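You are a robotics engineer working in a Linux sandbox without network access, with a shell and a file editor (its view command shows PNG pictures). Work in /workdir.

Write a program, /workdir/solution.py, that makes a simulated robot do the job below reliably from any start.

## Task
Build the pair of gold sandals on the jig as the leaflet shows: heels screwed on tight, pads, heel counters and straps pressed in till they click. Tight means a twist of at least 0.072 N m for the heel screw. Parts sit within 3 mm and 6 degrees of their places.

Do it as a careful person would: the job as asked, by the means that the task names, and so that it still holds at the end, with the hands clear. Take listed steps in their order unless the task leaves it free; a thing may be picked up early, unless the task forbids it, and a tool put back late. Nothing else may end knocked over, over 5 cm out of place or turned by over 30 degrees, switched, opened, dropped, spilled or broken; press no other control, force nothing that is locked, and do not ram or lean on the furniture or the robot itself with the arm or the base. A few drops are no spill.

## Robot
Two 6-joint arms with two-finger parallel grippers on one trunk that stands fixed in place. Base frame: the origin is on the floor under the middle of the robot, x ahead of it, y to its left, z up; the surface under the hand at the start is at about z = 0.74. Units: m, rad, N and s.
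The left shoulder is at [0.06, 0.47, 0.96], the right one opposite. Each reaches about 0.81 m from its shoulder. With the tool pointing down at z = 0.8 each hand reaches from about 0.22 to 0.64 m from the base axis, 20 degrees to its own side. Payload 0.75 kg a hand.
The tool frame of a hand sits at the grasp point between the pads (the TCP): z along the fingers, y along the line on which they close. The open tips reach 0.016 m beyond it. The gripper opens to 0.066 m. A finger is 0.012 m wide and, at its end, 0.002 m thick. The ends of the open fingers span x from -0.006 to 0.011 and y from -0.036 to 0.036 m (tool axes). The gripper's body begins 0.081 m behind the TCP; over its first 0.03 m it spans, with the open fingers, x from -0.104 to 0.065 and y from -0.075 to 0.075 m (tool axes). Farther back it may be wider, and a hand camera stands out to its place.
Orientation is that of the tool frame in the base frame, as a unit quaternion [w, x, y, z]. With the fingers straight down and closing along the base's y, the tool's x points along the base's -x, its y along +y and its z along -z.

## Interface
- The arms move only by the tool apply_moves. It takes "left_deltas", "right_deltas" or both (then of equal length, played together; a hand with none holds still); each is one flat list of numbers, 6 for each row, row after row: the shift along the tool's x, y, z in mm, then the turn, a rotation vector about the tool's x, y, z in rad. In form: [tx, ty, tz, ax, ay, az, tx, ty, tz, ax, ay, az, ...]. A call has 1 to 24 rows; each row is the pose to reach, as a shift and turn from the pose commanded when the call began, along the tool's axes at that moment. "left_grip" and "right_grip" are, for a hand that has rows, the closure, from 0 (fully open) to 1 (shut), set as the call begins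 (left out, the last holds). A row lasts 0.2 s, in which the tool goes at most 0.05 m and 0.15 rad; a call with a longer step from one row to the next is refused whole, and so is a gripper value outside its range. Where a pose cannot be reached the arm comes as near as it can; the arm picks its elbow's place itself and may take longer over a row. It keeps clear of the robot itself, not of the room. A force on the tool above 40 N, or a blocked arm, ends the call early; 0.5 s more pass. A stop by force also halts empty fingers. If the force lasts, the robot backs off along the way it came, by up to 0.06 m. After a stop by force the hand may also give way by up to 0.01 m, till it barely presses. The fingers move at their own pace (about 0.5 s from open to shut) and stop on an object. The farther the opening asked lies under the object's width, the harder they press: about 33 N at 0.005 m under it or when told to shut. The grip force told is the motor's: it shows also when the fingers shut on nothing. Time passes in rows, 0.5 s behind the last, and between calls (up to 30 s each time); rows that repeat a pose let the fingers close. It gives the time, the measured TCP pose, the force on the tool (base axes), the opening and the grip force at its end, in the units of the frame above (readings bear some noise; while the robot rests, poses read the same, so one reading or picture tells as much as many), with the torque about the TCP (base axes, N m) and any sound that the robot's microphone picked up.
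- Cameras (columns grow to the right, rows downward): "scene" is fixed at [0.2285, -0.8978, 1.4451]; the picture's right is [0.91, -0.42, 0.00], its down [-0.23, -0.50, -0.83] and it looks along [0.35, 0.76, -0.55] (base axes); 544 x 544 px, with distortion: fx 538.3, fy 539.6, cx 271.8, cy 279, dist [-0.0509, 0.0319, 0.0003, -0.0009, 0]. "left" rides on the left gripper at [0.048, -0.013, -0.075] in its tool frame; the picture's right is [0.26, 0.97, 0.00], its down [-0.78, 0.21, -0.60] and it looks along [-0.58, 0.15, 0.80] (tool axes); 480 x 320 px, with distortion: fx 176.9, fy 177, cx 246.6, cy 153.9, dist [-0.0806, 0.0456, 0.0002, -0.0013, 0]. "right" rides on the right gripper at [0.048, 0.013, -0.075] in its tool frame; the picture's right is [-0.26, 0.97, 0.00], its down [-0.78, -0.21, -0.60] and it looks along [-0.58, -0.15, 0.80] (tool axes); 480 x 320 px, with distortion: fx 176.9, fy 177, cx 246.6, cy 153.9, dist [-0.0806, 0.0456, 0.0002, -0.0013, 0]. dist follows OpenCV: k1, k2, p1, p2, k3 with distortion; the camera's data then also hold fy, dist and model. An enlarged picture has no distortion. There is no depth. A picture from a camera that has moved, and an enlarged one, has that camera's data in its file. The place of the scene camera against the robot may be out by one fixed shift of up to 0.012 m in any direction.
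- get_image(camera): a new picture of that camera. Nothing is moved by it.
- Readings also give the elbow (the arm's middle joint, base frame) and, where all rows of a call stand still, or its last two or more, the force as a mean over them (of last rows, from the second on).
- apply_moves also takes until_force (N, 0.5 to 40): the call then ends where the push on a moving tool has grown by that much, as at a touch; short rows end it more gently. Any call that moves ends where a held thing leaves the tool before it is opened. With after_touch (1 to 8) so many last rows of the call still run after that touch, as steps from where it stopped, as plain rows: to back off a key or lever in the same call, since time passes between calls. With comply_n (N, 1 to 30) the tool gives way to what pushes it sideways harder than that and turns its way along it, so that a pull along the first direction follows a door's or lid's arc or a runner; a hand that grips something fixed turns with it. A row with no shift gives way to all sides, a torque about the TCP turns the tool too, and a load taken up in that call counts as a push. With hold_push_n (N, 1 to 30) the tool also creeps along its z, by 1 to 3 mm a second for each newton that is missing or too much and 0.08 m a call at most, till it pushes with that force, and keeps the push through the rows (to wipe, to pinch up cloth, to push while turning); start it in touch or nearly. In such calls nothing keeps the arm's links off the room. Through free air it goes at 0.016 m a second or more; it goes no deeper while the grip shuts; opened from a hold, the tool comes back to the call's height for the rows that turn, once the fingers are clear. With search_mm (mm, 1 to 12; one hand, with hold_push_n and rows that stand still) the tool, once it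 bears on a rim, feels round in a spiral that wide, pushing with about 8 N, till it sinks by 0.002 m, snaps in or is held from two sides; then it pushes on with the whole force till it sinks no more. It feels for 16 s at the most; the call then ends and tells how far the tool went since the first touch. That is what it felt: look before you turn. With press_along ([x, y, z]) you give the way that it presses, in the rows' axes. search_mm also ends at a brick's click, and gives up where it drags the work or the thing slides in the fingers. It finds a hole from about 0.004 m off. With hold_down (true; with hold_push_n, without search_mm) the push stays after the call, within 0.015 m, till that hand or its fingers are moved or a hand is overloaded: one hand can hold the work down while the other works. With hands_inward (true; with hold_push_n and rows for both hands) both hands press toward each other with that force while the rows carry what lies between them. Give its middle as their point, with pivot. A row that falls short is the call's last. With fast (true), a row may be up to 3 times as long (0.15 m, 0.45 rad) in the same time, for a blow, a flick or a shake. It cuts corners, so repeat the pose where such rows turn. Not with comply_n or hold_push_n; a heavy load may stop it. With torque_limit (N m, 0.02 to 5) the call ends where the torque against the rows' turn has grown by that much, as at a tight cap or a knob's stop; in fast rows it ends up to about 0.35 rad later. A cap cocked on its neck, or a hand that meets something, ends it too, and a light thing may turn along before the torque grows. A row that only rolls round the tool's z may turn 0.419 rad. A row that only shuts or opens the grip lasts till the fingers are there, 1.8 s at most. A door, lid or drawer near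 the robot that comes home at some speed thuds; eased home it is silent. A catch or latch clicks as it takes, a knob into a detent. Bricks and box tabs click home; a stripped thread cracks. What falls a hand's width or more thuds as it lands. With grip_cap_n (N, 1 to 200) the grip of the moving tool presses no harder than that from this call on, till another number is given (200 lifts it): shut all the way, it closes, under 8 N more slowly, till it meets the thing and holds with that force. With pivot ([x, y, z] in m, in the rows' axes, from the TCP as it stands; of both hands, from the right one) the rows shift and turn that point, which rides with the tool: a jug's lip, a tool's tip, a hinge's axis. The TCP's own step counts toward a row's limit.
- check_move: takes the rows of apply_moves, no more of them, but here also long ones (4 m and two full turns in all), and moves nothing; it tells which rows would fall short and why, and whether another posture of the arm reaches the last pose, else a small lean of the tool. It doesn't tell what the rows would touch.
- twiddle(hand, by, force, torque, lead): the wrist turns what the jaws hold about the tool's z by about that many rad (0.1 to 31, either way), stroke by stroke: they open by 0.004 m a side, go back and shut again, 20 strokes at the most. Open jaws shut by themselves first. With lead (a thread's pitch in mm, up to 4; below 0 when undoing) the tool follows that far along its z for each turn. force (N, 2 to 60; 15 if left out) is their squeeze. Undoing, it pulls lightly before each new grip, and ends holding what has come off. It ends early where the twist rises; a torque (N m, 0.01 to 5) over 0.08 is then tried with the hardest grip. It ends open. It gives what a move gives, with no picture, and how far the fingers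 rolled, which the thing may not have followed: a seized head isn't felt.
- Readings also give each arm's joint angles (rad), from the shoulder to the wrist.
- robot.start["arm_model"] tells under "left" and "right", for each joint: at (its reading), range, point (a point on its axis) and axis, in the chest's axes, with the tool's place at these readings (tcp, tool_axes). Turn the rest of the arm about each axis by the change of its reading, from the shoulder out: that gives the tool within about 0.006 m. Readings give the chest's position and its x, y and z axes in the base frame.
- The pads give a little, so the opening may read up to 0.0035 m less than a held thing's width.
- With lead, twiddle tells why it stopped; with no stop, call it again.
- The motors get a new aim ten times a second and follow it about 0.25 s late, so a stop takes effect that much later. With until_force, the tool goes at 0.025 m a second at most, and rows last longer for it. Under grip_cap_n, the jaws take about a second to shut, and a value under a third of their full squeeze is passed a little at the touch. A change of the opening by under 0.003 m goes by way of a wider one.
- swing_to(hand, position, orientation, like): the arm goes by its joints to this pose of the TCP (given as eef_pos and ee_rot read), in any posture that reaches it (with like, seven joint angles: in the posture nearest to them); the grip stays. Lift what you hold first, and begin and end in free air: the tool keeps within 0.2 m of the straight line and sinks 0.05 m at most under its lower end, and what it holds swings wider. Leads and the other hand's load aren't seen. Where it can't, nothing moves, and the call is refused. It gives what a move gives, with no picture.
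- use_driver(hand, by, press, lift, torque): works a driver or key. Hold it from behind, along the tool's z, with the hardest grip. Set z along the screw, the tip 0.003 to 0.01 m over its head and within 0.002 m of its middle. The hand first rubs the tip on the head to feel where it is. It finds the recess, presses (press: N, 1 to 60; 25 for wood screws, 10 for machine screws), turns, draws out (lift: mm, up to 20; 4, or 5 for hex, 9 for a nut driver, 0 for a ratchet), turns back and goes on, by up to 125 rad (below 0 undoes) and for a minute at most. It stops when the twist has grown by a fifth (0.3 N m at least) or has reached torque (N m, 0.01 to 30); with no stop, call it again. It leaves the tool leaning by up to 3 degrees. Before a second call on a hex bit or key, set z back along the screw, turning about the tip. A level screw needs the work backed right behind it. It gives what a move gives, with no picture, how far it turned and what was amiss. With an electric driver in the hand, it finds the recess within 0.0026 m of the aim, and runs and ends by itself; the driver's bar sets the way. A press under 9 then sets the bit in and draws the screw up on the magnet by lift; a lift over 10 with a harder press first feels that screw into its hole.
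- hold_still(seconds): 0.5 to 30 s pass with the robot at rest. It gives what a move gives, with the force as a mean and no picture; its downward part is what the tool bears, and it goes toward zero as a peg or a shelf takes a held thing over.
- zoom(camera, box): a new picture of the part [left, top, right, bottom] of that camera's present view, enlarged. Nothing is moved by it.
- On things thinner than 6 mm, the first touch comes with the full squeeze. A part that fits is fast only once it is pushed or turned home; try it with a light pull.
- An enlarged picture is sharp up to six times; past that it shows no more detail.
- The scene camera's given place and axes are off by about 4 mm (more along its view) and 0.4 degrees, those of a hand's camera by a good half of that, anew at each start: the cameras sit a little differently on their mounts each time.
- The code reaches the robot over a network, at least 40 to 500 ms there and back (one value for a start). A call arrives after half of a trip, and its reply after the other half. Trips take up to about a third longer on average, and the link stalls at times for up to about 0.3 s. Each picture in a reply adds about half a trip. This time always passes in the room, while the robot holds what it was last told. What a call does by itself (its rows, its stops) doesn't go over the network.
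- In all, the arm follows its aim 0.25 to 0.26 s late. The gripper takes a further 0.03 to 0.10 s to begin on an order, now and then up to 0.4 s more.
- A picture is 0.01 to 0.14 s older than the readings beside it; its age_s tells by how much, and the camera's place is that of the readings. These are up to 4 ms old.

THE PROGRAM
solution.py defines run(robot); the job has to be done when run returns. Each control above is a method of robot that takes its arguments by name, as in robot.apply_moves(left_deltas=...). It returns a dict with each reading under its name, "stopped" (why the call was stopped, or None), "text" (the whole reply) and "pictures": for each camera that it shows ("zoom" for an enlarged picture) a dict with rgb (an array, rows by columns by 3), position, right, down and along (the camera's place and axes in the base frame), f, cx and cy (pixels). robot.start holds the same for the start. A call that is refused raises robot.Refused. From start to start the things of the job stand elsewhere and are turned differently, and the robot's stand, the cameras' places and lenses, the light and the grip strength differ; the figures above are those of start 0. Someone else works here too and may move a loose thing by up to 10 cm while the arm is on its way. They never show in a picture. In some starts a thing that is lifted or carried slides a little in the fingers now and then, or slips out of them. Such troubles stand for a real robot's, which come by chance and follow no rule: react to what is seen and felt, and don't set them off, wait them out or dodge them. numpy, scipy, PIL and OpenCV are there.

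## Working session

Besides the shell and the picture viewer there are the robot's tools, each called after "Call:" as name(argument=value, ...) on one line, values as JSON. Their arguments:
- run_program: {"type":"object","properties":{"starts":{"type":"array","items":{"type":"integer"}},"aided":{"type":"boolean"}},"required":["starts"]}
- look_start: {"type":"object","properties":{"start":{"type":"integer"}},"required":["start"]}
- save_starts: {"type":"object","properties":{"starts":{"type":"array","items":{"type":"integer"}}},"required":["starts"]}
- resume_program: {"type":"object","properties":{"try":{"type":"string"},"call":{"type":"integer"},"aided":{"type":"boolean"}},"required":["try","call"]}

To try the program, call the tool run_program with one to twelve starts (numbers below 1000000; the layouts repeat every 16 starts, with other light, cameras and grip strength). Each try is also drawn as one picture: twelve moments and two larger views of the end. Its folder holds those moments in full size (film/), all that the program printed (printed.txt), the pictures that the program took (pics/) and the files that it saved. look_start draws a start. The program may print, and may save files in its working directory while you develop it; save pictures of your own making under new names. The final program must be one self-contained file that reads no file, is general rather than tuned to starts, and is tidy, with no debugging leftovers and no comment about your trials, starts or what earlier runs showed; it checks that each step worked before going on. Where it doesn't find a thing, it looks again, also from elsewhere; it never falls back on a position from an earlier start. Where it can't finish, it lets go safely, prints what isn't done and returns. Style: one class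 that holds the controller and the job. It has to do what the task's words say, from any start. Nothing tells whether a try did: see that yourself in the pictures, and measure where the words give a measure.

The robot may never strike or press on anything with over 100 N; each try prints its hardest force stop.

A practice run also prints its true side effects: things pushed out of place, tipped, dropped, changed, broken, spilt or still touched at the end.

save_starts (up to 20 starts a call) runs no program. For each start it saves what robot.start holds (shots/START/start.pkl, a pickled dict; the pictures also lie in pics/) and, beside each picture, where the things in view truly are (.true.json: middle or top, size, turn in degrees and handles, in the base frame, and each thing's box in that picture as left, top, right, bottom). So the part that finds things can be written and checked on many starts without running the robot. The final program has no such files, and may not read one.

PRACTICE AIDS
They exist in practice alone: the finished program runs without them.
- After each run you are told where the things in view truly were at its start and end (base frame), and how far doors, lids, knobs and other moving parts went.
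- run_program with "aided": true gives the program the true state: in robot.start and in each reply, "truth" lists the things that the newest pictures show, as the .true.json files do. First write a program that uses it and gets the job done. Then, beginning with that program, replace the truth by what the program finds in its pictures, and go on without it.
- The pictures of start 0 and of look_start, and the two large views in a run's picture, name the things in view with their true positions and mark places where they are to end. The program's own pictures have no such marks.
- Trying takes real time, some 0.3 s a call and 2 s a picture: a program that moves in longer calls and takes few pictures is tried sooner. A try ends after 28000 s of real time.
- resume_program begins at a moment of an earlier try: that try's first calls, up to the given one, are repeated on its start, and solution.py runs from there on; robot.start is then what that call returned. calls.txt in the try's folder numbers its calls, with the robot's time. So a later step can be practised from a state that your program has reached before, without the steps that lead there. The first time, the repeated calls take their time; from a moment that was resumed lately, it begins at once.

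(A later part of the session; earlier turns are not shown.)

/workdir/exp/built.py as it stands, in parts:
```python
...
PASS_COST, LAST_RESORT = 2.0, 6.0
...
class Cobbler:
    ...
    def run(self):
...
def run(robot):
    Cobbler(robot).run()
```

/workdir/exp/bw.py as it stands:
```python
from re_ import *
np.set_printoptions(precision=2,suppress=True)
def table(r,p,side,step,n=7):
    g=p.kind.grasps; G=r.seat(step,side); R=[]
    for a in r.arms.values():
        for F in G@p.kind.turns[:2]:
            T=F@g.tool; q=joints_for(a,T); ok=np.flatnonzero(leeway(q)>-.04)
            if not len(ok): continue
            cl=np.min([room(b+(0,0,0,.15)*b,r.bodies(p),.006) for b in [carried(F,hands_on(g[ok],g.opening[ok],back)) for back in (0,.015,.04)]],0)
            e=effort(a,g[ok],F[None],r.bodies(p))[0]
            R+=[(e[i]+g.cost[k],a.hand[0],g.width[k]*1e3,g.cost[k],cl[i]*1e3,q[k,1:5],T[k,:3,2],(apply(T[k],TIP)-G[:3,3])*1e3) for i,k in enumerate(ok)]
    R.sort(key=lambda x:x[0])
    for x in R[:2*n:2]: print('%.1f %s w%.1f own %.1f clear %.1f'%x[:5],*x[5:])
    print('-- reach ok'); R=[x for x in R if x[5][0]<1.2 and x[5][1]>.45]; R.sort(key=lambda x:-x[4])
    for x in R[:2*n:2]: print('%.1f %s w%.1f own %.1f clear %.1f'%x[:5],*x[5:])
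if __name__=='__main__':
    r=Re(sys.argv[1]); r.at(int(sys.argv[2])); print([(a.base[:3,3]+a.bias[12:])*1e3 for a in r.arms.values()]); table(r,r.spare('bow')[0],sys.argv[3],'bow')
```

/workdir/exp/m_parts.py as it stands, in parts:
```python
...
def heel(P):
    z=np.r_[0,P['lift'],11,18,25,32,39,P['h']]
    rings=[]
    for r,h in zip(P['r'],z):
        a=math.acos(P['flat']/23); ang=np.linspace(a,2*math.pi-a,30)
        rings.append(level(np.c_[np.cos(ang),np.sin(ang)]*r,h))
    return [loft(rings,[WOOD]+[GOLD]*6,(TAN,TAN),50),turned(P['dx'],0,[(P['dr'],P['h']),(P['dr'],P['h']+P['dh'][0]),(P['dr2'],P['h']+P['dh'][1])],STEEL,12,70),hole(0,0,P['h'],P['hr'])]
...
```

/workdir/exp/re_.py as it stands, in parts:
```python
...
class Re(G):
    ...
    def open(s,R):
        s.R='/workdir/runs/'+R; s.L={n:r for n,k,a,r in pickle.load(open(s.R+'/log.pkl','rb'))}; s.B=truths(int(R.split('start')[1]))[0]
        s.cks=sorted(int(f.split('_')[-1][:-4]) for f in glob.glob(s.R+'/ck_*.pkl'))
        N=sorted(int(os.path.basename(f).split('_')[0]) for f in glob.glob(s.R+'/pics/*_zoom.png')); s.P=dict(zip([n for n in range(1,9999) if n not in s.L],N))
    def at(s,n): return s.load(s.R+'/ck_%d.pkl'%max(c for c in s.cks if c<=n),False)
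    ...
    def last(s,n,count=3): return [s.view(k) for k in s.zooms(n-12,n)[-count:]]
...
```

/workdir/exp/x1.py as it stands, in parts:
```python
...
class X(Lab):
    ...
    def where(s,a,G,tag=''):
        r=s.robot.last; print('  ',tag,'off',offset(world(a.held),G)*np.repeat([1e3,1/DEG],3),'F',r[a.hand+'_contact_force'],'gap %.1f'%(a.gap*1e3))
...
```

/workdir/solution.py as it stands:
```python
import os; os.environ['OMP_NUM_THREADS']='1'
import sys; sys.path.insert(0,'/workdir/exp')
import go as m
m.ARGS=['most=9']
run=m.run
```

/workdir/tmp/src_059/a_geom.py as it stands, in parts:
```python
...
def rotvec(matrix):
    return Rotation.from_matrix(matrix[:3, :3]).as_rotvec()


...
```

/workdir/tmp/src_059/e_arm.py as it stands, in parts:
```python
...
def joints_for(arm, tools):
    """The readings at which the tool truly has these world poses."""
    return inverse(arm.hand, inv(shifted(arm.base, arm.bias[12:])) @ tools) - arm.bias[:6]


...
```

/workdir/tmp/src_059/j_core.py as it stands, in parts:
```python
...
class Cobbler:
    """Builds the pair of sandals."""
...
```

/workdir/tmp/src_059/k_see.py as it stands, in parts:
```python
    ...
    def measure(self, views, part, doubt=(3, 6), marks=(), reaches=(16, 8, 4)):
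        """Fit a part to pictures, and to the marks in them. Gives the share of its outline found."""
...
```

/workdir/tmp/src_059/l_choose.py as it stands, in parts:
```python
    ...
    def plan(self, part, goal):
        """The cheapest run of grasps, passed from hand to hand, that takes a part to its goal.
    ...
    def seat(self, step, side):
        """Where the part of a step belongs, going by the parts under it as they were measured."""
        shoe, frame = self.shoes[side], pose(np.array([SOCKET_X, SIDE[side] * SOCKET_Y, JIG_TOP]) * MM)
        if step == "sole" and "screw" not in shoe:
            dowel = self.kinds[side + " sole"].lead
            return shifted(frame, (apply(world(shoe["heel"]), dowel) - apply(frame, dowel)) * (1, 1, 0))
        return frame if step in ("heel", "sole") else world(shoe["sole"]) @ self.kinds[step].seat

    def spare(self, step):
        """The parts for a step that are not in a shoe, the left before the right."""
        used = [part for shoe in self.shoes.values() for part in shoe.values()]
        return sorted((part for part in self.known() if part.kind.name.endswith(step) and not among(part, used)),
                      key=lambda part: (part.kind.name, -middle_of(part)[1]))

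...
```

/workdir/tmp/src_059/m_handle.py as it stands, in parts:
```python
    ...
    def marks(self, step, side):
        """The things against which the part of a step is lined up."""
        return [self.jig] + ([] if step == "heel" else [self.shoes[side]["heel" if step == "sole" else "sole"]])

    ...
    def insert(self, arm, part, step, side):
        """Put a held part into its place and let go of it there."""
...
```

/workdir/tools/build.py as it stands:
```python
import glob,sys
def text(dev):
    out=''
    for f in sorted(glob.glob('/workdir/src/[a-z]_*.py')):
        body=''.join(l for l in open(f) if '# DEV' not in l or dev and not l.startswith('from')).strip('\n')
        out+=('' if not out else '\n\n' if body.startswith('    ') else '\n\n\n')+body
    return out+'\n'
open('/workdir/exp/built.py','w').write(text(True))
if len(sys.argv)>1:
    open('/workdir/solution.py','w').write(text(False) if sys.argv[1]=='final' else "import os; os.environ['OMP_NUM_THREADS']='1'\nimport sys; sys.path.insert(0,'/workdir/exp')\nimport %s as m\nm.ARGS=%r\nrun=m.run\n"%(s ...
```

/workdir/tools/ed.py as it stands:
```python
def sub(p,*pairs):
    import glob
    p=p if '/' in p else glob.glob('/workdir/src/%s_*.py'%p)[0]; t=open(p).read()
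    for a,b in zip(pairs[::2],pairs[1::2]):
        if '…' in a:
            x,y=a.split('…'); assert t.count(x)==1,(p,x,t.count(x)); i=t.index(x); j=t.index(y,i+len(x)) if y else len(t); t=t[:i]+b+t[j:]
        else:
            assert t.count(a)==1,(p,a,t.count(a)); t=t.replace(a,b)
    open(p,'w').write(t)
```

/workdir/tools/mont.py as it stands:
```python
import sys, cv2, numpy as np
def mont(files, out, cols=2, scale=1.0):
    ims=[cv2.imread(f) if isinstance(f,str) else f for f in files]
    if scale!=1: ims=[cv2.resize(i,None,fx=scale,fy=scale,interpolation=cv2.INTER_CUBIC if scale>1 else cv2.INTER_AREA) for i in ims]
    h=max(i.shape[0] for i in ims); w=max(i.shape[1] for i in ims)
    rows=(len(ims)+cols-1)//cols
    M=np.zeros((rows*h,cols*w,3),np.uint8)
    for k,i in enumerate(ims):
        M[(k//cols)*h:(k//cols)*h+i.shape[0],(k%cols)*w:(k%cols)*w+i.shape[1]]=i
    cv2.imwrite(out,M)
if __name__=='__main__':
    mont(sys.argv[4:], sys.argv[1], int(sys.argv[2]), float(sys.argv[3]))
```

```bash
cd /workdir; cat exp/lg.py; cat src/e_arm.py | sed -n 60,145p
```

```text
import sys,pickle,numpy as np
np.set_printoptions(precision=3,suppress=True,linewidth=200)
L=pickle.load(open('/workdir/runs/%s/log.pkl'%sys.argv[1],'rb'))
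for n,k,a,r in L:
    if int(sys.argv[2])<=n<=int(sys.argv[3]):
        h=a.get('hand') or ('left' if 'left_deltas' in a else 'right'); d=np.reshape(a.get(h+'_deltas',[0]*6),(-1,6))
        print(n,h[0],len(d),d[-1,:3].round(1).tolist(),d[-1,3:].round(3).tolist(),'g',a.get(h+'_grip'),'q',np.delete(r[h+'_joint angles'],2).tolist(),'z',r[h+'_eef_pos'][2],'F',r[h+'_contact_force'],'gap',r[h+'_finger_gap'])
    """How far the joints are from the nearest end of their useful range (rad)."""
    return np.minimum(joints - JOINT_LOW, JOINT_HIGH - joints).min(-1)


def lag(hand, joints):
    """How far a command must lie from the joints: the sag, and the friction either way."""
    tool, axes, points = chain(hand, joints)
    masses = ((0.8, 0.3 * points[1] + 0.7 * points[2], 2), (0.75, 0.35 * points[2] + 0.65 * points[3], 3),
              (0.75, apply(tool, (-0.02, 0, -0.11)), 6))
    load = np.zeros(6)
    for mass, centre, count in masses:
        load[:count] += np.sum(axes * np.cross(centre - points, -9.81 * mass * EZ), 1)[:count]
    sag = -load * (0, 3.4, 1.8, 0, 6.0, 0)
    friction = np.array([2.2, 7, 7.5, 2.3, 2.8, 3.5]) + np.abs(load) * (0, 2.1, 0, 0, 0, 0)
    return sag * 1e-3, friction * 1e-3


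MOUNTS = {"left": pose((0.048, -0.013, -0.075), (-0.5443, -0.4189, 1.2644)),
          "right": pose((0.048, 0.013, -0.075), (-0.4485, -0.5834, 1.759))}
# What the readings may be out by: six joint zeros, the camera on its mount, the shoulder's place.
BIAS_SPREAD = np.r_[0.03, 0.01, 0.01, 0.06, 0.06, 0.06, [0.002] * 3, [0.004] * 3, [0.015] * 3]
WIDEST = 0.066


def read_joints(hand, reply):
    """Joint angles from a reply, sharpened with its finer reading of the tool's pose."""
    w, x, y, z = reply[hand + "_ee_rot"]
    tool = pose(reply[hand + "_eef_pos"] - shoulder_of(hand), Rotation.from_quat([x, y, z, w]).as_matrix())
    joints = np.delete(reply[hand + "_joint angles"], 2)
    weight = np.array([8.0, 8, 8, 1, 1, 1])
    rows = jacobian(hand, joints) * weight[:, None]
    wrong = offset(tool, forward(hand, joints)) * weight
    return joints + np.linalg.solve(rows.T @ rows + np.eye(6), rows.T @ wrong)


def shoulder_of(hand):
    return np.array([0.06, 0.47 * SIDE[hand], 0.96])


def tool_at(arm, joints):
    """Where the tool truly is, in the world, at these readings."""
    return shifted(arm.base, arm.bias[12:]) @ forward(arm.hand, joints + arm.bias[:6])


def joints_for(arm, tools):
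    """The readings at which the tool truly has these world poses."""
    return inverse(arm.hand, inv(shifted(arm.base, arm.bias[12:])) @ tools) - arm.bias[:6]


def small_move(arm, step, point):
    """The change of the joints for a small step of a point of the tool; a stretched arm leans instead."""
    rows = jacobian(arm.hand, arm.joints + arm.bias[:6])
    rows = np.vstack([arm.base[:3, :3] @ rows[:3], arm.base[:3, :3] @ rows[3:]])
    rows[:3] -= skew(tool_at(arm, arm.joints)[:3, :3] @ point) @ rows[3:]
    pull = rows.T * np.repeat([0.2 * MM, 0.2 * DEG], 3) ** -2
    return np.linalg.solve(pull @ rows + np.eye(6) / 0.012 ** 2, pull @ step)


def leaning(arm, joints, force, point):
    """How far the joints are to be led for the tool to put a force on a point."""
    lever = point - tool_at(arm, joints)[:3, 3]
    wrench = (np.array([force, np.cross(lever, force)]) @ arm.base[:3, :3]).ravel()
    return jacobian(arm.hand, joints + arm.bias[:6]).T @ wrench / STIFFNESS


def mount_of(arm):
    return nudged(MOUNTS[arm.hand], arm.bias[6:12])


def calibrate(arm):
    """Fit the arm's biases to all the camera poses that pictures have given so far."""
    for _ in range(6 if len(arm.sightings) < 10 else 2):
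        normal, right = np.diag(BIAS_SPREAD ** -2), -arm.bias / BIAS_SPREAD ** 2
        base = shifted(arm.base, arm.bias[12:])
        for joints, seen, information in arm.sightings:
            tool, axes, points = chain(arm.hand, joints + arm.bias[:6])
            tool, axes = base @ tool, axes @ base[:3, :3].T
            camera = tool @ mount_of(arm)
            rows = np.zeros((6, 15))
            rows[:3, :6], rows[3:, :6] = np.cross(axes, camera[:3, 3] - apply(base, points)).T, axes.T
            rows[:3, 6:9] = rows[3:, 9:12] = tool[:3, :3]
            rows[:3, 12:] = np.eye(3)
            wrong = offset(seen, camera)
            pull = rows.T @ information / math.sqrt(1 + wrong @ information @ wrong / 12)
            normal, right = normal + pull @ rows, right + pull @ wrong
        arm.bias = arm.bias + np.linalg.solve(normal, right)
```

```bash
cd /workdir; cat exp/lab.py; grep -n "^def \|^import\|^from" exp/dev.py; sed -n '/^def draw/,/^def /p' exp/dev.py; cat exp/re_.py; head -30 src/a_geom.py
```

```text
import os; os.environ['OMP_NUM_THREADS']='1'
from dev import *
from built import *
import built
cv2.setNumThreads(1)
NAMES={'block heel':'heel','heel counter':'counter','wide strap':'wide','bow strap':'bow','heel screw':'screw','heel pad':'pad','left sandal sole':'left sole','right sandal sole':'right sole'}
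class Spy:
    def __init__(s,robot): s.r=robot; s.start=robot.start; s.Refused=robot.Refused; s.n=0; s.log=[]; s.last=robot.start; s.truth=robot.start.get('truth',[])
    def __getattr__(s,k):
        def f(**a):
            s.n+=1
            try: r=getattr(s.r,k)(**a)
            except s.Refused as e: pickle.dump((k,a,str(e),s.log[-3:]),open('refused.pkl','wb')); print('REFUSED',k,e); raise
            if 'truth' in r: s.truth=r['truth']
            if k!='zoom':
                s.last=r; s.log.append((s.n,k,a,{x:y for x,y in r.items() if x not in('pictures','truth')}))
                odd=[l for l in r['text'].split('\n') if not l.startswith(('left_','right_','left joints','right joints','clock','chest','stops so far'))]
                if odd or r['stopped']: print('   #%d %s:'%(s.n,k),' | '.join(odd)[:330])
            return r
        return f
class Fake:
    Refused=ValueError
    def __init__(s,S): s.start=pickle.load(open(f'/workdir/shots/{S}/start.pkl','rb'))
class Lab(Cobbler):
    def __init__(s,robot):
        super().__init__(Spy(robot)); s.ims=[]
    def save(s,tag,**extra):
        class P(pickle.Pickler):
            def persistent_id(_,o): return ids.get(id(o))
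        ids={id(v):k for k,v in s.shared().items()}
        P(open('ck_%s.pkl'%tag,'wb')).dump(({k:v for k,v in s.__dict__.items() if not callable(v) and k not in('troubles','robot','kinds','limbs','ims','fixed','table','board','jig','leaflet','driver')}|dict(lf=s.leaflet.local),s.robot.n,s.robot.start['pictures'],extra)); pass
    def shared(s):
        d={}
        for n,k in s.kinds.items(): d['k'+n]=k; d['s'+n]=k.shape
        for i,b in enumerate(s.fixed): d['f%d'%i]=b
        for i,b in enumerate(s.limbs.fingers+[s.limbs.palm,s.limbs.lens,s.limbs.link]): d['l%d'%i]=b
        return d
    def load(s,f,note=True):
        class U(pickle.Unpickler):
            def persistent_load(_,k): return s.shared()[k]
        d,s.robot.n,s.robot.start['pictures'],extra=U(open(f,'rb')).load(); s.__dict__.update(d)
        for p in s.parts: p.lost=getattr(p,'lost',False)
        for a in s.arms.values(): a.task=getattr(a,'task',None)
        if 'lf' in d: s.leaflet.local,s.leaflet.shape=d['lf'],leaflet_shape(220)
        if note: s.note(s.robot.start)
        return extra
    def from_truth(s,S):
        B,T=truths(S); s.B=B; s.parts=[]
        for a in s.arms.values(): a.base=pose(shoulder_of(a.hand)-B)
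        for t in T:
            if t['name'] in NAMES:
                n=NAMES[t['name']]; R=rot(EZ*(t['yaw']+90)*DEG)@rot(-EY*t['tilt']*DEG); F=pose(t['centre']-B-R@s.kinds[n].shape.middle,R)
                if 'sole' in n: F=pose((-.076,SIDE[n.split()[0]]*.18,.009))
                if n=='pad': F[2,3]=.0175
                s.add_part(n,F)
    def tr(s,name): return [(((t['centre']-s.B)*1e3).round().astype(int).tolist(),t['yaw'],t['tilt']) for t in s.robot.truth if NAMES.get(t['name'])==name]
    def show(s,view,targets=()): s.ims.append(draw(view,targets,s.bodies(),spacing=5))
    def dump(s,cols=3,scale=.75):
        if s.ims: mont(s.ims,'/workdir/tmp/a.png',cols,scale)
        pickle.dump(s.robot.log,open('log.pkl','wb'))
1:import sys,pickle,time; sys.path[:0]=['/workdir/src','/workdir/tools']
2:from d_vision import *
3:from mont import mont
5:def fat(p):
7:def slim(p):
9:def campose(p):
11:def draw(view,targets,bodies,scale=1,spacing=3):
20:def shapefit(groups,params,builders,reaches,prior=3.,fixed=(),verbose=True):
70:def showp(P):
73:def plot(panels,out,w=1000,h=130):
81:import json,glob
82:def truths(S):
def draw(view,targets,bodies,scale=1,spacing=3):
    im=cv2.resize(view.rgb[...,::-1],None,fx=scale,fy=scale,interpolation=cv2.INTER_CUBIC)
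    for b in targets:
        t=outline(view,b,bodies,spacing)
        if not len(t.points): continue
        find_edges(t,4); s=edge_errors(t,.8).sure
        for p,k in zip(t.pixels,s):
            cv2.circle(im,tuple(int(round(v*16)) for v in (p+.5)*scale-.5),10,(255,0,0) if k>.4 else (0,0,255),-1,cv2.LINE_AA,4)
    return im
def shapefit(groups,params,builders,reaches,prior=3.,fixed=(),verbose=True):
# rebuild views of a run offline: r=Re(run); r.at(ck); r.view(call)
from go import *
import json,glob
class Re(G):
    def __init__(s,R):
        super().__init__(Fake(0)); s.open(R)
    def open(s,R):
        s.R='/workdir/runs/'+R; s.L={n:r for n,k,a,r in pickle.load(open(s.R+'/log.pkl','rb'))}; s.B=truths(int(R.split('start')[1]))[0]
        s.cks=sorted(int(f.split('_')[-1][:-4]) for f in glob.glob(s.R+'/ck_*.pkl'))
        N=sorted(int(os.path.basename(f).split('_')[0]) for f in glob.glob(s.R+'/pics/*_zoom.png')); s.P=dict(zip([n for n in range(1,9999) if n not in s.L],N))
    def at(s,n): return s.load(s.R+'/ck_%d.pkl'%max(c for c in s.cks if c<=n),False)
    def view(s,n):
        r=dict(s.L[max(k for k in s.L if k<n)]); r['text']=''; s.note(r); j=json.load(open(s.R+'/pics/%03d_zoom.json'%s.P[n])); j=j.get('camera',j) if isinstance(j.get('camera'),dict) else j
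        a=min(s.arms.values(),key=lambda a:np.linalg.norm((forward(a.hand,a.joints)@MOUNTS[a.hand])[:3,3]+shoulder_of(a.hand)-j['position']))
        j['rgb']=cv2.imread(s.R+'/pics/%03d_zoom.png'%s.P[n])[...,::-1].copy()
        v=make_view(j,node(tool_at(a,a.joints)@mount_of(a)),[b for x in s.arms.values() for b in s.blinds(x,x.joints)]); balance(v,s.bodies()); v.arm=a; return v
    def zooms(s,n0,n1): return [n for n in range(n0,n1+1) if n not in s.L]
    def last(s,n,count=3): return [s.view(k) for k in s.zooms(n-12,n)[-count:]]
    def park(s,a): pass
import collections
import contextlib
import functools
import heapq
import itertools
import math
import re
from types import SimpleNamespace as Record

import cv2
import numpy as np
from scipy import ndimage
from scipy.interpolate import CubicSpline, PchipInterpolator
from scipy.spatial import ConvexHull, cKDTree
from scipy.spatial.transform import Rotation

MM = 1e-3
DEG = math.pi / 180
EX, EY, EZ = np.eye(3)
HANDS = ("left", "right")
OTHER = {"left": "right", "right": "left"}
SIDE = {"left": 1.0, "right": -1.0}
RANDOM = np.random.default_rng(0)


# ---------------------------------------------------------------- poses

def unit(v):
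    v = np.asarray(v, float)
    return v / (np.linalg.norm(v, axis=-1, keepdims=True) + 1e-12)
```

```bash
cd /workdir; sed -n '/^def heel_shape/,/^def /p' src/c_models.py; sed -n '/^def jig_shape/,/^def /p' src/c_models.py; grep -n "SOCKET\|SEAT_TOP\|HEEL_TOP\|JIG_TOP" src/c_models.py | head; sed -n '/^def fit/,/^def /p' src/d_vision.py; grep -n "over\b" runs/059_start61/log.txt | cut -c1-140; grep -n "meas find_head" runs/059_start61/log.txt | tail -4 | cut -c1-100
```

```text
def heel_shape():
    angle = np.linspace(0.558, 2 * math.pi - 0.558, 30)
    spokes = np.c_[np.cos(angle), np.sin(angle)]
    profile = ((18, 0), (18, 4.1), (17.75, 11), (18.4, 18), (20.35, 25), (21.85, 32), (22.95, 39),
               (24, HEEL_TOP))
    body = loft([level(spokes * r, z) for r, z in profile], [WOOD] + [GOLD] * 6, (TAN, TAN), 50)
    dowel = turned(14, 0, [(2.45, HEEL_TOP), (2.45, 48.4), (1.45, 50)], STEEL, 12, 70)
    return mesh(body, dowel, hole(0, 0, HEEL_TOP, 2.6))


def screw_shape():
def jig_shape():
    rings = [level(rounded(15, 0, 270 - 2 * inset, 216 - 2 * inset, 2.5 - inset, 3), z)
             for inset, z in ((0, MAT_TOP), (0, 15), (0.6, 16.4), (2, JIG_TOP))]
    pieces = [loft(rings, JIG, crease=80)]
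    spokes = circle(0, 0, 1, 32)
    square = spokes / np.abs(spokes).max(1)[:, None] * 26.8
    pocket = np.minimum(spokes * 18.65, (16.1, np.inf))
    for side in (1, -1):
        middle = (SOCKET_X, side * SOCKET_Y)
        rings = [level(square + middle, JIG_TOP), level(square + middle, SOCKET_TOP),
                 level(pocket + middle, SOCKET_TOP), level(pocket + middle, JIG_TOP)]
        pieces.append(loft(rings, [ANY, WHITE, ANY], (None, None)))
        pieces += [turned(70, side * y, [(3.3, JIG_TOP), (3.3, 21.6), (2.6, 23.4), (1.3, 24.5)],
                          WHITE, 12, 80) for y in (14.2, 95.8)]
    return mesh(*pieces)


def sole_profile():
7:MAT_TOP, JIG_TOP, SOCKET_TOP = 9.0, 17.0, 22.8
8:SOCKET_X, SOCKET_Y = -76.0, 55.0
9:HEEL_TOP, SEAT_TOP, TOE_TOP = 45.0, 53.0, 8.0
36:             for inset, z in ((0, MAT_TOP), (0, 15), (0.6, 16.4), (2, JIG_TOP))]
42:        middle = (SOCKET_X, side * SOCKET_Y)
43:        rings = [level(square + middle, JIG_TOP), level(square + middle, SOCKET_TOP),
44:                 level(pocket + middle, SOCKET_TOP), level(pocket + middle, JIG_TOP)]
46:        pieces += [turned(70, side * y, [(3.3, JIG_TOP), (3.3, 21.6), (2.6, 23.4), (1.3, 24.5)],
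85:               (24, HEEL_TOP))
87:    dowel = turned(14, 0, [(2.45, HEEL_TOP), (2.45, 48.4), (1.45, 50)], STEEL, 12, 70)
def fit(views, targets, bodies, free, reaches=(10, 4)):
    """Move the free frames till the targets' edges lie on the edges in the pictures.

    Gives, for each target, the share of its outline that was found and how many points showed,
    and for each free frame the covariance that is left.
    """
    size = 6 * len(free)
    for reach in reaches:
        traces = [outline(view, body, bodies, 4 if reach < 8 else 6)
                  for view in views for body in targets]
        traces = [find_edges(trace, reach) for trace in traces if len(trace.points)]
        for blur in np.geomspace(reach / 2, max(reach / 7, 0.6), 5):
            normal, right = np.zeros((size, size)), np.zeros(size)
            for k, item in enumerate(free):
                block = slice(6 * k, 6 * k + 6)
                normal[block, block] = item.information
                right[block] = item.information @ offset(item.about, item.frame.local)
            for trace in traces:
                seen = edge_errors(trace, blur)
                rows = np.zeros((len(seen.error), size))
                for k, item in enumerate(free):
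                    sign = (among(item.frame, lineage(trace.body))
                            - among(item.frame, lineage(trace.view.camera)))
                    if sign:
                        rows[:, 6 * k:6 * k + 6] = sign * levers(item.frame, seen.points, seen.pull)
                weight = 0.5 * seen.sure * trace.trust / seen.spread ** 2
                normal += rows.T @ (rows * weight[:, None])
                right += rows.T @ (weight * seen.error)
            for item, step in zip(free, np.linalg.solve(normal, right).reshape(-1, 6)):
                item.frame.local = nudged(item.frame.local, step)
    found, shown = np.zeros((2, len(targets)))
    for trace in traces:
        k = next(k for k, body in enumerate(targets) if body is trace.body)
        found[k] += np.sum(np.minimum(edge_errors(trace, 0.8).sure / 0.7, 1) * trace.trust)
        shown[k] += trace.trust.sum()
    covariance = np.linalg.inv(normal)
    return Record(share=found / np.maximum(shown, 1), shown=shown, found=found, traces=traces,
                  covariance=[covariance[k:k + 6, k:k + 6] for k in range(0, size, 6)])


def paint_maps(view, paints, blur):
142:#814 t1220    meas look_over 2 0.86 [-0.4 -1.1  0.8 -0.4  0.2  0.3]
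143:#814 t1220   over left [-0.1 -0.1  0.8 -0.1  0.2 -0. ] True ([16, 55, 43], -90.0, 0)
144:#819 t1235    meas look_over 2 0.87 [-0.   0.5 -0.5  0.5 -0.3  0.1]
145:#819 t1235   over right [ 0.1 -0.3 -0.   0.2  0.  -0.3] True ([16, -56, 43], -90.0, 0)
212:#1169 t1687    meas look_over 2 0.83 [-0.1  0.1  1.1  0.   0.4  0.1]
213:#1169 t1687   over left [-0.7 -0.5  1.  -0.5  0.3 -0.3] True ([15, 55, 43], -90.0, 0)
214:#1175 t1704    meas look_over 2 0.89 [ 0.7 -0.4 -0.1 -0.2 -0.1  0.1]
215:#1175 t1704   over right [ 0.8 -0.7 -0.1  0.  -0.1 -0.2] True ([16, -55, 43], -90.0, 0)
310:#1511 t2299    meas look_over 2 0.74 [ 0.2 -1.2 -0.1 -0.7 -0.3  0.5]
311:#1511 t2299   over left [ 0.2 -1.2 -0.2 -0.5 -0.3  0.1] True ([15, 54, 43], -90.0, 0)
312:#1516 t2315    meas look_over 2 0.86 [-0.1 -0.1 -0.7  0.1 -0.1 -0. ]
313:#1516 t2315   over right [ 0.3 -0.6 -0.2 -0.1 -0.1 -0.3] True ([16, -56, 43], -90.0, 0)
194:#1084 t1585    meas find_head 2 0.83 [-0.1  0.3 -0.1 -0.2  0.  -0.1]
198:#1109 t1612    meas find_head 2 0.80 [-0.  -0.1 -0.  -0.1  0.1  0.2]
203:#1136 t1641    meas find_head 2 0.76 [ 0.2 -0.5 -0.1 -0.1  0.1  0.1]
208:#1158 t1665    meas find_head 2 0.82 [-0.2  0.5 -0.1 -0.1  0.  -0.2]
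```

```bash
cd /workdir; python tools/mont.py tmp/a.png 1 1 runs/059_start61/v/1169_*.jpg runs/059_start61/v/1158_*.jpg
```

```text
(no output)
```

View /workdir/tmp/a.png

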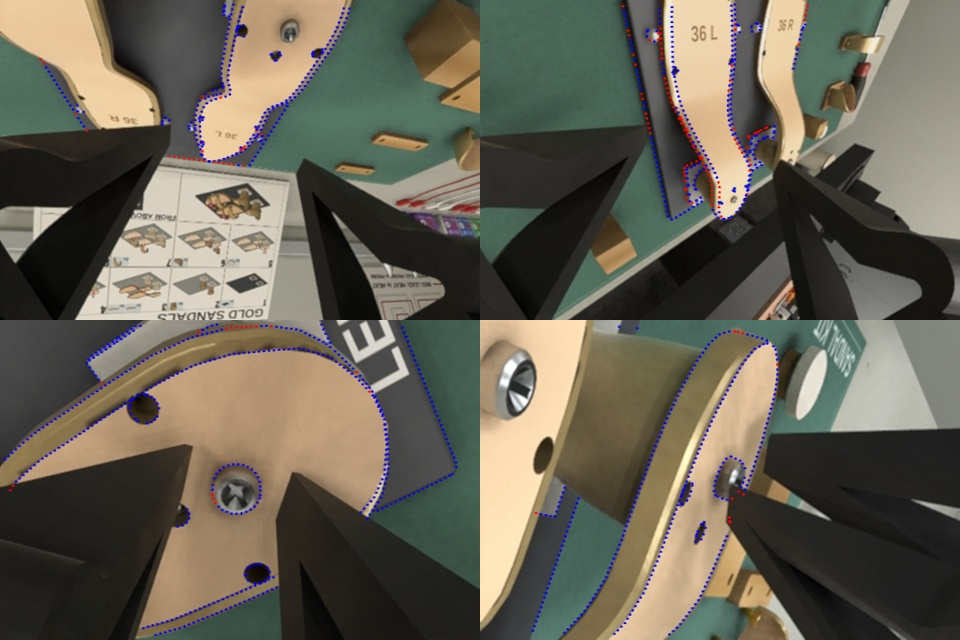

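```bash
cd /workdir/exp; cat > hy.py <<'E'
from re_ import *
import re
r=None
for R in sys.argv[1:]:
    if r is None: r=Re(R)
    else: r.open(R)
    o=[];tr=None
    for l in open('/workdir/runs/%s/log.txt'%R):
        m=re.match(r'\s+([\d.]+) (\S+) ([\d.]+) \(\[(.*)\], (\S+), (\d+)\) \((\S+), (\d+)\)',l)
        if m: tr=float(m[7])+90; side='left' if int(m[4].split(', ')[1])>0 else 'right'; turned=float(m[1])
        m=re.match(r'#(\d+) t\d+\s+meas find_head 2',l)
        if m and tr is not None and 20<turned<40:
            n=int(m[1]); r.at(n); V=r.last(n,2); sh=r.shoes[side]; heel=sh['heel']
            Cobbler.measure(r,V,sh['screw'],((1.2,1.2,3),.5),r.marks('screw',side))
            sh_=Cobbler.measure(r,V[1:],heel,((.7,.7,.2),(.3,.3,5)),[r.jig,sh['sole']],(8,4))
            o.append('%.0f:%.1f(%.2f)'%(tr,rotvec(heel.local)[2]/DEG,sh_))
        if 'STEP' in l and o: print(R[-2:],side,' '.join(o)); o=[]; tr=None
E
python hy.py 059_start61 059_start49 059_start48 059_start50 059_start53 059_start56 059_start59 059_start52 059_start58
```

```text
61 right 2:-2.6(0.73) 1:-1.9(0.70) 1:6.5(0.78) 0:1.1(0.74) 0:6.6(0.74)
61 left -4:-4.5(0.81) -4:-4.9(0.85) -4:-4.8(0.81) -6:-5.9(0.80) -5:-5.4(0.81)
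49 left -2:-3.6(0.84) -2:-3.9(0.82) -2:-4.1(0.82) -3:-4.4(0.83) -3:-4.2(0.81)
49 right 1:3.4(0.80) -1:3.4(0.79) 1:3.7(0.79) -1:1.7(0.79) -1:1.0(0.80)
48 right -1:1.5(0.85) 0:2.5(0.83) 0:1.8(0.83) 2:2.7(0.80) 1:2.5(0.85)
48 left 1:1.6(0.86) 1:1.4(0.87) 1:1.0(0.89) 1:0.8(0.89) 0:0.7(0.90) 2:2.2(0.87)
50 right 2:4.8(0.81) 2:4.5(0.79) 2:3.4(0.77) 1:3.9(0.82) 0:2.6(0.83)
50 left 1:3.9(0.82) 1:3.4(0.84) 1:4.5(0.83) 1:3.2(0.83) 2:1.7(0.80)
53 right 2:5.6(0.81) 2:4.5(0.82) 1:3.3(0.85) 1:4.6(0.81) 1:4.2(0.83)
53 left 1:4.8(0.85) 1:3.5(0.84) 1:4.0(0.83) 1:3.7(0.85) 1:4.9(0.84)
56 left 1:3.3(0.85) 2:2.8(0.85) 2:3.7(0.83) 1:2.9(0.86) 1:3.5(0.84)
56 right 2:2.2(0.82) 1:2.0(0.82) 2:2.5(0.83) 1:3.2(0.83) 2:2.9(0.83)
59 left 1:2.2(0.87) 1:2.0(0.87) 1:2.5(0.88) 2:2.3(0.87) 2:2.3(0.86)
59 right -1:-0.9(0.75) 1:2.0(0.81) 2:3.0(0.82) 1:2.8(0.81) 1:2.2(0.75)
52 left 0:3.9(0.83) 2:4.2(0.82) 2:5.3(0.82) 2:5.0(0.81) 2:5.6(0.83)
52 right 2:1.7(0.82) 1:1.7(0.80) 1:0.1(0.81) 1:1.4(0.82) 2:4.0(0.82)
58 right -3:0.4(0.83) -3:2.9(0.84) -2:2.4(0.85) -1:3.6(0.79) 0:5.4(0.81)
58 left 2:3.1(0.82) 2:3.7(0.84) 1:4.4(0.83) 1:3.3(0.80) 1:2.5(0.82)
```

```bash
cd /workdir; grep -h "plan.*sole" runs/059_start{48,53,47,63,56}/log.txt | cut -c1-70; awk '/STEP sole/{c++} c>=1' runs/059_start51/log.txt | head -40 | cut -c1-150;  sed -n '/^def board_shape/,/^def /p' src/c_models.py
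```

```text
#357 t451   plan left sole 1.9 l50/t34
#357 t451   plan right sole 0.4 r53/t0
#357 t451   plan left sole 1.9 l50/t34
#409 t503   plan right sole 0.4 r53/t0
#308 t498   plan left sole 3.6 l57/t45
#308 t498   plan right sole 0.4 r53/t0
#308 t498   plan left sole 3.6 l57/t45
#351 t551   plan right sole 0.4 r53/t0
#279 t438   plan left sole 2.4 l54/t34
#279 t438   plan right sole 0.5 r53/t11
#279 t438   plan left sole 2.4 l54/t34
#329 t509   plan right sole 0.5 r53/t11
#286 t405   plan left sole 2.4 l54/t34
#286 t405   plan right sole 0.5 r53/t11
#286 t405   plan left sole 2.4 l54/t34
#333 t454   plan right sole 0.5 r53/t11
#359 t508   plan right sole 0.5 r53/t11
#284 t544   plan left sole 1.8 l50/t23
#284 t544   plan right sole 0.4 r53/t0
#284 t544   plan left sole 1.8 l50/t23
#328 t618   plan right sole 0.4 r53/t0
#287 t484 STEP sole ['left', 'right']
#287 t484   plan left sole 1.7 l50/t23
#287 t484   plan right sole 0.4 r53/t0
#287 t484   plan left sole 1.7 l50/t23
#289 t490    meas close_in 1 0.09 [0. 0. 0. 0. 0. 0.]
#289 t490   pinch left left sole gap 65.8 of 49.9 0.1 [ 17.2   3.1 -43.1]
Mishap: the left sole is not where it was
#289 t490 MISHAP ['advance', 'advance', 'fetch', 'pick', 'pinch_part', 'pinch_part', 'close_in']
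#296 t505  examine [ 15. 180.  36.] ('left sole', array([-28., 140., -24.]), 'up 0.95')
#296 t505 STEP sole ['left', 'right']
#296 t505   plan left sole 2.6 l54/t11
#296 t505   plan right sole 0.4 r53/t0
#296 t505   plan left sole 2.6 l54/t11
#299 t517    meas close_in 1 0.88 [-0.7  0.  -0.  -0.1  0.2 -0.1]
#305 t529   pinch left left sole gap 50.1 of 54.3 32.5 [-0.6  0.  -0.4]
#308 t533    meas measure_in_hand 1 0.94 [ 3.3  4.2 -2.5  0.1 -4.4 -8.8]
#308 t533   plan left sole inf l49/t8
   #312 apply_moves: heard: thud
Mishap: no way to bring the left sole to its place
#314 t553 MISHAP ['advance', 'advance', 'fetch']
#323 t578  examine [-199.  115.   35.] None
#463 t712  examine [-194.  631.   20.] None
#470 t736  examine [220. -11.  26.] None
#478 t756  examine [-55. 278.  27.] None
#484 t771  examine [-200.  117.   13.] None
#491 t790  examine [ -50. -277.   27.] None
#497 t804  examine [-201. -140.    6.] None
#504 t825  examine [ 34. 268.  26.] None
#511 t843  examine [  36. -280.   26.] None
#511 t843 STEP sole ['left', 'right']
Mishap: a part is missing: sole
#511 t843 MISHAP ['advance', 'advance', 'choose']
#630 t967  examine [ -46. -284.   27.] None
#637 t984  examine [-48. 280.  27.] None
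#643 t998  examine [223. -15.  26.] None
#650 t1013  examine [ 117. -290.   27.] None
#650 t1013 STEP sole ['left', 'right']
Mishap: a part is missing: sole
#650 t1013 MISHAP ['advance', 'advance', 'choose']
#767 t1130  examine [-46. 281.  28.] None
def board_shape():
    pieces = [slab(rounded(0, 0, 339.4, 839.2, 0, 1), 0, MAT_TOP, BROWN, MAT)]
    holders = [(-30, 375, 18, 67, -30, 24.5)]
    for side in (1, -1):
        holders += [(120, side * 285, 18, 67, 120, 24.5), (40, side * 285, 18, 79, 40, 30.5),
                    (-49, side * 285, 46, 59, -35, 20.5)]
        pieces.append(slab(rounded(-76, side * 180, 28.5, 27.5, 2, 3), MAT_TOP, 54, BROWN, WOOD))
        pieces.append(slab(circle(-125, side * 285, 9.8), MAT_TOP, 17, BROWN, WOOD))
    for x, y, length, width, hole_x, hole_y in holders:
        pieces.append(slab(rounded(x, y, length, width, 3.4), MAT_TOP, 16.85, BROWN, WOOD))
        pieces += [hole(hole_x, y + side * hole_y, 16.9, 2.85) for side in (1, -1)]
    return mesh(*pieces)


def jig_shape():
```

```bash
cd /workdir; grep -h -A1 "pinch.*sole" runs/05[789]_start*/log.txt | grep -v "^--" | paste - - | sed 's/#[0-9]* t[0-9]* *//g' | awk '$8>54' | cut -c1-150; echo; grep -h -A1 "pinch.* \(bow\|wide\)" runs/05[89]_start*/log.txt | grep -v "^--" | paste - - | sed 's/#[0-9]* t[0-9]* *//g; s/meas measure_in_hand//' | grep bow | sort -k7 -n | cut -c1-130 | head -50
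```

```text
pinch left left sole gap 49.3 of 54.3 32.9 [-0.6  0.2 -1. ]	meas measure_in_hand 1 0.51 [0. 0. 0. 0. 0. 0.]
pinch left left sole gap 54.3 of 57.0 23.6 [ 0.3 -1.5  0.4]	meas measure_in_hand 1 0.91 [-6.1  5.2  5.2  2.2 10.5 -6.7]
pinch left left sole gap 50.4 of 54.3 25.3 [-0.1  0.1 -0.6]	meas measure_in_hand 1 0.93 [ 1.7  4.2  1.  -2.  -0.4 -8.3]
pinch left left sole gap 49.4 of 54.3 32.2 [ 0.7 -0.1  0.4]	meas measure_in_hand 1 0.52 [0. 0. 0. 0. 0. 0.]
pinch left left sole gap 50.1 of 54.3 32.5 [-0.6  0.  -0.4]	meas measure_in_hand 1 0.94 [ 3.3  4.2 -2.5  0.1 -4.4 -8.8]
pinch left left sole gap 49.6 of 54.3 26.0 [-1.  0. -1.]	meas measure_in_hand 1 0.54 [0. 0. 0. 0. 0. 0.]
pinch left left sole gap 53.6 of 57.0 23.1 [-0.7 -0.6  0.3]	meas measure_in_hand 1 0.94 [-0.8  4.5  1.3  1.4  3.  -7. ]
pinch left left sole gap 50.5 of 54.3 29.4 [-0.5  0.6 -0. ]	meas measure_in_hand 1 0.91 [ 3.1  5.1  0.4 -0.3 -0.6 -6.5]

pinch left bow gap 3.5 of 5.0 31.3 [ 0.2 -0.2 -0.5]	 1 0.87 [-0.4 -0.2 -0.1  0.1 -0.3  2.1]
pinch left bow gap 3.8 of 5.0 24.2 [-0.5 -0.3 -1. ]	 1 0.87 [ 0.1  0.2  0.6  0.1 -0.4  0.4]
pinch left bow gap 6.5 of 5.0 32.9 [ 0.2 -0.2  0.1]	 1 0.89 [-0.5 -0.9  1.4  1.6 -2.5  3.1]
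pinch right bow gap 3.5 of 5.0 32.6 [-1.3 -1.2 -0.8]	 1 0.92 [ 0.7  0.7 -0.   0.8  0.8  0.5]
pinch right bow gap 3.6 of 5.0 23.8 [-0.5 -0.7  0.5]	 1 0.89 [ 0.4  1.  -0.2  0.7 -1.1  0.5]
pinch right bow gap 3.6 of 5.0 33.5 [-0.5 -0.1 -1. ]	 1 0.89 [-0.5  1.7  1.4  1.7 -1.7 10.8]
pinch right bow gap 10.4 of 10.4 25.9 [ 0.5 -0.2 -0.6]	 1 0.73 [-0.1  0.   1.  -0.3 -1.  -0.1]
pinch right bow gap 10.4 of 10.4 32.5 [-0.9 -0.  -0.4]	 1 0.94 [ 0.5 -0.5 -0.1 -0.6 -0.7  0.2]
pinch right bow gap 10.5 of 10.4 29.8 [ 0.5 -0.1 -0.5]	 1 0.95 [ 0.3  0.3 -0.5  1.1  0.2  0.5]
pinch right bow gap 10.8 of 10.4 24.4 [-0.5  0.2  1.8]	 1 0.93 [-0.3  0.4 -0.5  0.1  0.1  1. ]
pinch right bow gap 10.9 of 10.4 33.5 [-1.3  0.7 -0.4]	 1 0.93 [ 0.8 -0.9 -1.2  0.4  0.6  0.1]
pinch left bow gap 10.3 of 10.8 32.6 [0.2 0.5 0.2]	 1 0.73 [ 0.6  0.1  0.7  0.1  1.1 -0.4]
pinch left bow gap 10.4 of 10.8 33.0 [-0.8  0.6  1.2]	 1 0.70 [ 0.3 -1.1  0.3  1.2  1.1 -1.1]
pinch left bow gap 10.5 of 10.8 29.7 [ 0.6 -0.5  1.4]	 1 0.75 [ 0.6 -0.2 -0.2 -0.9  1.2 -1.8]
pinch left bow gap 10.5 of 10.8 29.7 [-0.2 -0.3 -0.5]	 1 0.72 [ 0.9 -0.7  0.  -0.8  2.6 -0.9]
pinch left bow gap 10.5 of 10.8 30.0 [ 0.2 -0.7  0.8]	 1 0.67 [ 0.   0.5 -0.2 -5.1  0.4 -1. ]
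pinch left bow gap 10.5 of 10.8 32.6 [ 0.5 -0.1  0.6]	 1 0.69 [ 0.5 -0.4 -0.  -0.5  1.8 -0.5]
pinch left bow gap 10.5 of 10.8 32.9 [ 0.4 -0.5 -0.8]	 1 0.69 [-0.2  0.7 -0.2 -5.6  0.  -0.3]
pinch left bow gap 10.6 of 10.8 30.2 [-0.1 -0.6  0.7]	 1 0.69 [-0.2 -1.1 -0.1  1.1  1.7 -0.7]
pinch left bow gap 10.6 of 10.8 32.8 [1.4 0.2 2.1]	 1 0.69 [-0.6 -0.4 -0.5  0.3  1.7  1.7]
pinch left bow gap 10.6 of 10.8 33.2 [ 0.9 -0.6  0.6]	 1 0.69 [-0.9 -0.8 -0.4  0.8  2.3  0.1]
pinch left bow gap 10.8 of 10.8 30.0 [ 0.2  0.5 -0. ]	 1 0.71 [-0.3 -1.2  0.2  1.4  2.7 -1.4]
pinch left bow gap 11.3 of 10.8 29.6 [-2.  -0.7  1. ]	 1 0.71 [ 0.4  0.2 -0.3 -1.   2.3  1.6]
pinch left bow gap 9.9 of 10.8 33.1 [-0.1 -0.5  1.6]	 1 0.75 [ 0.1 -0.5  0.3  0.5  0.6 -0.9]
pinch left bow gap 10.3 of 10.9 33.2 [1.1 0.1 1.8]	 1 0.84 [ 0.3  0.6 -0.4 -2.9 -1.6  0.6]
pinch left bow gap 10.7 of 10.9 33.8 [-0.8 -1.2 -0.5]	 1 0.95 [ 1.   1.1  1.1 -2.1 -0.4 -0.1]
pinch left bow gap 10.9 of 10.9 23.9 [0.1 0.2 0.4]	 1 0.90 [-0.  -0.3  0.4  0.2  0.2  0.2]
pinch left bow gap 10.9 of 10.9 25.3 [-0.3  0.  -0.4]	 1 0.94 [ 0.6  0.1  0.8  1.2 -0.8 -0.9]
pinch left bow gap 10.1 of 11.2 23.1 [ 0.2 -0.3  0. ]	 1 0.48 [0. 0. 0. 0. 0. 0.]
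pinch left bow gap 10.8 of 11.2 24.0 [ 0.3 -0.  -0.2]	 1 0.94 [-0.2  0.9  2.3 -4.3 -0.8  1.1]
pinch left bow gap 11.4 of 11.2 33.3 [-0.   0.   0.3]	 1 0.93 [-0.6 -0.1  0.8  0.7  0.3  0. ]
pinch left bow gap 11.6 of 11.2 23.8 [-0.5 -0.3  1. ]	 1 0.91 [ 0.1  0.1 -0.5 -1.1 -0.1  0.1]
pinch left bow gap 11.9 of 11.2 33.1 [-0.1  0.4  0.9]	 1 0.87 [-0.2 -0.2 -0.2 -0.2 -0.   0.3]
pinch right bow gap 10.7 of 11.2 32.5 [-0.   0.3 -0.2]	 1 0.80 [ 0.   0.2  0.1 -0.1  1.2  0.3]
pinch right bow gap 10.8 of 11.2 30.1 [-0.4 -0.1  0.2]	 1 0.79 [ 0.1  0.6  0.8 -0.1  1.1  1.5]
pinch right bow gap 10.8 of 11.2 33.3 [0.8 0.6 1.2]	 1 0.91 [ 0.1 -0.1  0.  -0.1  0.1 -0.1]
pinch right bow gap 11.1 of 11.2 30.1 [ 0.2 -1.1  0.6]	 1 0.80 [-0.8  0.6  0.6 -0.5  1.5 -0.1]
pinch right bow gap 11.2 of 11.2 31.0 [ 0.2 -0.2  0.5]	 1 0.93 [-0.1 -0.5  0.2 -0.1 -0.7 -1.7]
pinch right bow gap 11.3 of 11.2 24.3 [-1.3  1.1 -1.1]	 1 0.93 [ 0.3  0.1  0.1 -0.5 -0.9 -0.1]
pinch right bow gap 11.3 of 11.2 32.7 [ 0.2  0.1 -0. ]	 1 0.80 [-0.7  0.2 -0.3 -0.5  1.4 -0.2]
pinch right bow gap 11.4 of 11.2 33.2 [-0.3  0.   0. ]	 1 0.78 [-0.3 -0.6 -0.3 -1.1  0.2  0.2]
pinch right bow gap 11.4 of 11.2 33.2 [-0.6  0.7  1.1]	 1 0.80 [ 0.3 -0.2 -0.1  0.1 -0.4  0.9]
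pinch right bow gap 11.5 of 11.2 30.0 [ 0.7 -0.9 -0.2]	 1 0.92 [-0.7 -0.1  0.2 -1.1  1.5 -1. ]
pinch right bow gap 11.5 of 11.2 32.9 [ 1.1 -0.2  0.2]	 1 0.89 [-0.7  0.1 -0.2 -0.3  0.8 -0.1]
pinch right bow gap 11.6 of 11.2 29.7 [-0.9 -0.4 -0.5]	 1 0.79 [-0.3  0.4  0.1 -0.   0.4  0.2]
pinch right bow gap 11.6 of 11.2 30.3 [0.6 0.3 0.4]	 1 0.92 [-0.1 -0.2 -0.2 -0.3  0.3  0.1]
pinch right bow gap 11.6 of 11.2 34.1 [-0.2  0.4  0.2]	 1 0.90 [-0.  -0.7  0.2 -1.1  0.2  0.4]
pinch right bow gap 11.7 of 11.2 32.6 [-0.3 -0.8  0.9]	 1 0.89 [-0.4 -0.2  0.1 -0.5  0.5 -0. ]
pinch right bow gap 9.9 of 11.2 29.9 [ 0.4 -1.3 -0.6]	 1 0.78 [ 1.1 -1.6 -0.6 -7.1 -6.9 -0.8]
pinch left bow gap 11.5 of 11.7 29.7 [-0.3  0.7 -0.5]	 1 0.75 [ 0.5 -1.2  0.5  1.1 -0.1 -2.3]
```

```bash
cd /workdir; python - <<'E'
import sys; sys.path.insert(0,'tools')
from ed import sub
sub('f',"np.ptp(edges(x)), 30, 20, 8, cost, (0, 10, 20))","np.ptp(edges(x)), 30, 20, 8, cost, (0,))",
"3.2, 14, 4,\n                            abs(point[1]) / 50, (0, 16, 26, 36)","3.2, 9, 4,\n                            abs(point[1]) / 50, (0, 16, 26, 31, 36)",
"np.where(spare > -margin, LAST_RESORT * (spare < 0), np.inf)","np.where(spare > -margin, LAST_RESORT * (spare < 0) * (0.5 - spare / margin), np.inf)")
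E
python tools/build.py; cd exp; cat > sp.py <<'E'
from bw import *
r=Re('059_start53')
for R,n in (('059_start53',308),('059_start47',279),('059_start63',286),('059_start51',296),('059_start48',357)):
    r.open(R); r.at(n); p=r.spare('sole')[0]; c,run=r.plan(p,r.seat('sole','left'))
    if run:
        a,g,f=run[-1]; print(joints_for(a,r.seat('sole','left')@g.tool[0]),g.tool[0,:3,3]*1e3)
E
python sp.py; python bw.py 059_start47 1668 left
```

```text
#308 t0   plan left sole 4.6 l53/t56
[ 1.13  1.19  0.71 -1.11  1.02 -1.48] [16.52 -0.01 50.95]
#279 t0   plan left sole 2.5 l53/t34
[ 1.01  1.    0.89 -0.64  0.96  1.24] [22.94 -0.01 57.37]
#286 t0   plan left sole 2.5 l53/t34
[ 1.01  1.    0.89 -0.64  0.96  1.24] [22.94 -0.01 57.37]
#296 t0   plan left sole 2.6 l50/t11
[ 0.94  1.08  0.63 -0.16  1.29 -1.99] [40.48  2.11 50.  ]
#357 t0   plan left sole 1.9 l50/t34
[ 1.06  0.98  0.96 -0.67  1.03 -1.71] [37.99  1.86 47.69]
[array([-475.21,  532.32,  218.71]), array([-471.61, -413.27,  218.35])]
3.7 l w10.8 own 1.4 clear 2.1 [1.14 0.91 1.17 0.4 ] [ 0.42 -0.73 -0.54] [ 1.8  22.19  9.04]
4.0 l w10.8 own 1.4 clear 1.8 [1.17 0.73 0.52 0.52] [ 0.39 -0.61 -0.69] [ 1.68 22.68  8.44]
4.1 l w10.8 own 1.4 clear 1.4 [1.16 0.77 0.54 0.5 ] [ 0.39 -0.61 -0.69] [ 1.68 22.68  8.44]
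4.2 l w11.5 own 1.4 clear 0.5 [1.13 0.93 1.2  0.37] [ 0.43 -0.73 -0.53] [ 1.84 20.56 12.42]
4.2 l w11.5 own 1.4 clear 0.6 [1.15 0.78 0.5  0.47] [ 0.42 -0.6  -0.68] [ 1.79 21.07 11.83]
7.3 l w11.5 own 1.4 clear 0.4 [1.14 0.81 0.53 0.45] [ 0.42 -0.6  -0.68] [ 1.79 21.07 11.83]
8.9 l w10.0 own 1.5 clear 0.2 [1.21 0.67 0.55 0.59] [ 0.35 -0.62 -0.7 ] [ 1.53 23.65  4.37]
-- reach ok
3.7 l w10.8 own 1.4 clear 2.1 [1.14 0.91 1.17 0.4 ] [ 0.42 -0.73 -0.54] [ 1.8  22.19  9.04]
4.0 l w10.8 own 1.4 clear 1.8 [1.17 0.73 0.52 0.52] [ 0.39 -0.61 -0.69] [ 1.68 22.68  8.44]
4.1 l w10.8 own 1.4 clear 1.4 [1.16 0.77 0.54 0.5 ] [ 0.39 -0.61 -0.69] [ 1.68 22.68  8.44]
4.2 l w11.5 own 1.4 clear 0.6 [1.15 0.78 0.5  0.47] [ 0.42 -0.6  -0.68] [ 1.79 21.07 11.83]
4.2 l w11.5 own 1.4 clear 0.5 [1.13 0.93 1.2  0.37] [ 0.43 -0.73 -0.53] [ 1.84 20.56 12.42]
7.3 l w11.5 own 1.4 clear 0.4 [1.14 0.81 0.53 0.45] [ 0.42 -0.6  -0.68] [ 1.79 21.07 11.83]
9.1 l w10.0 own 1.5 clear 0.1 [1.19 0.71 0.57 0.57] [ 0.35 -0.62 -0.7 ] [ 1.53 23.65  4.37]
```

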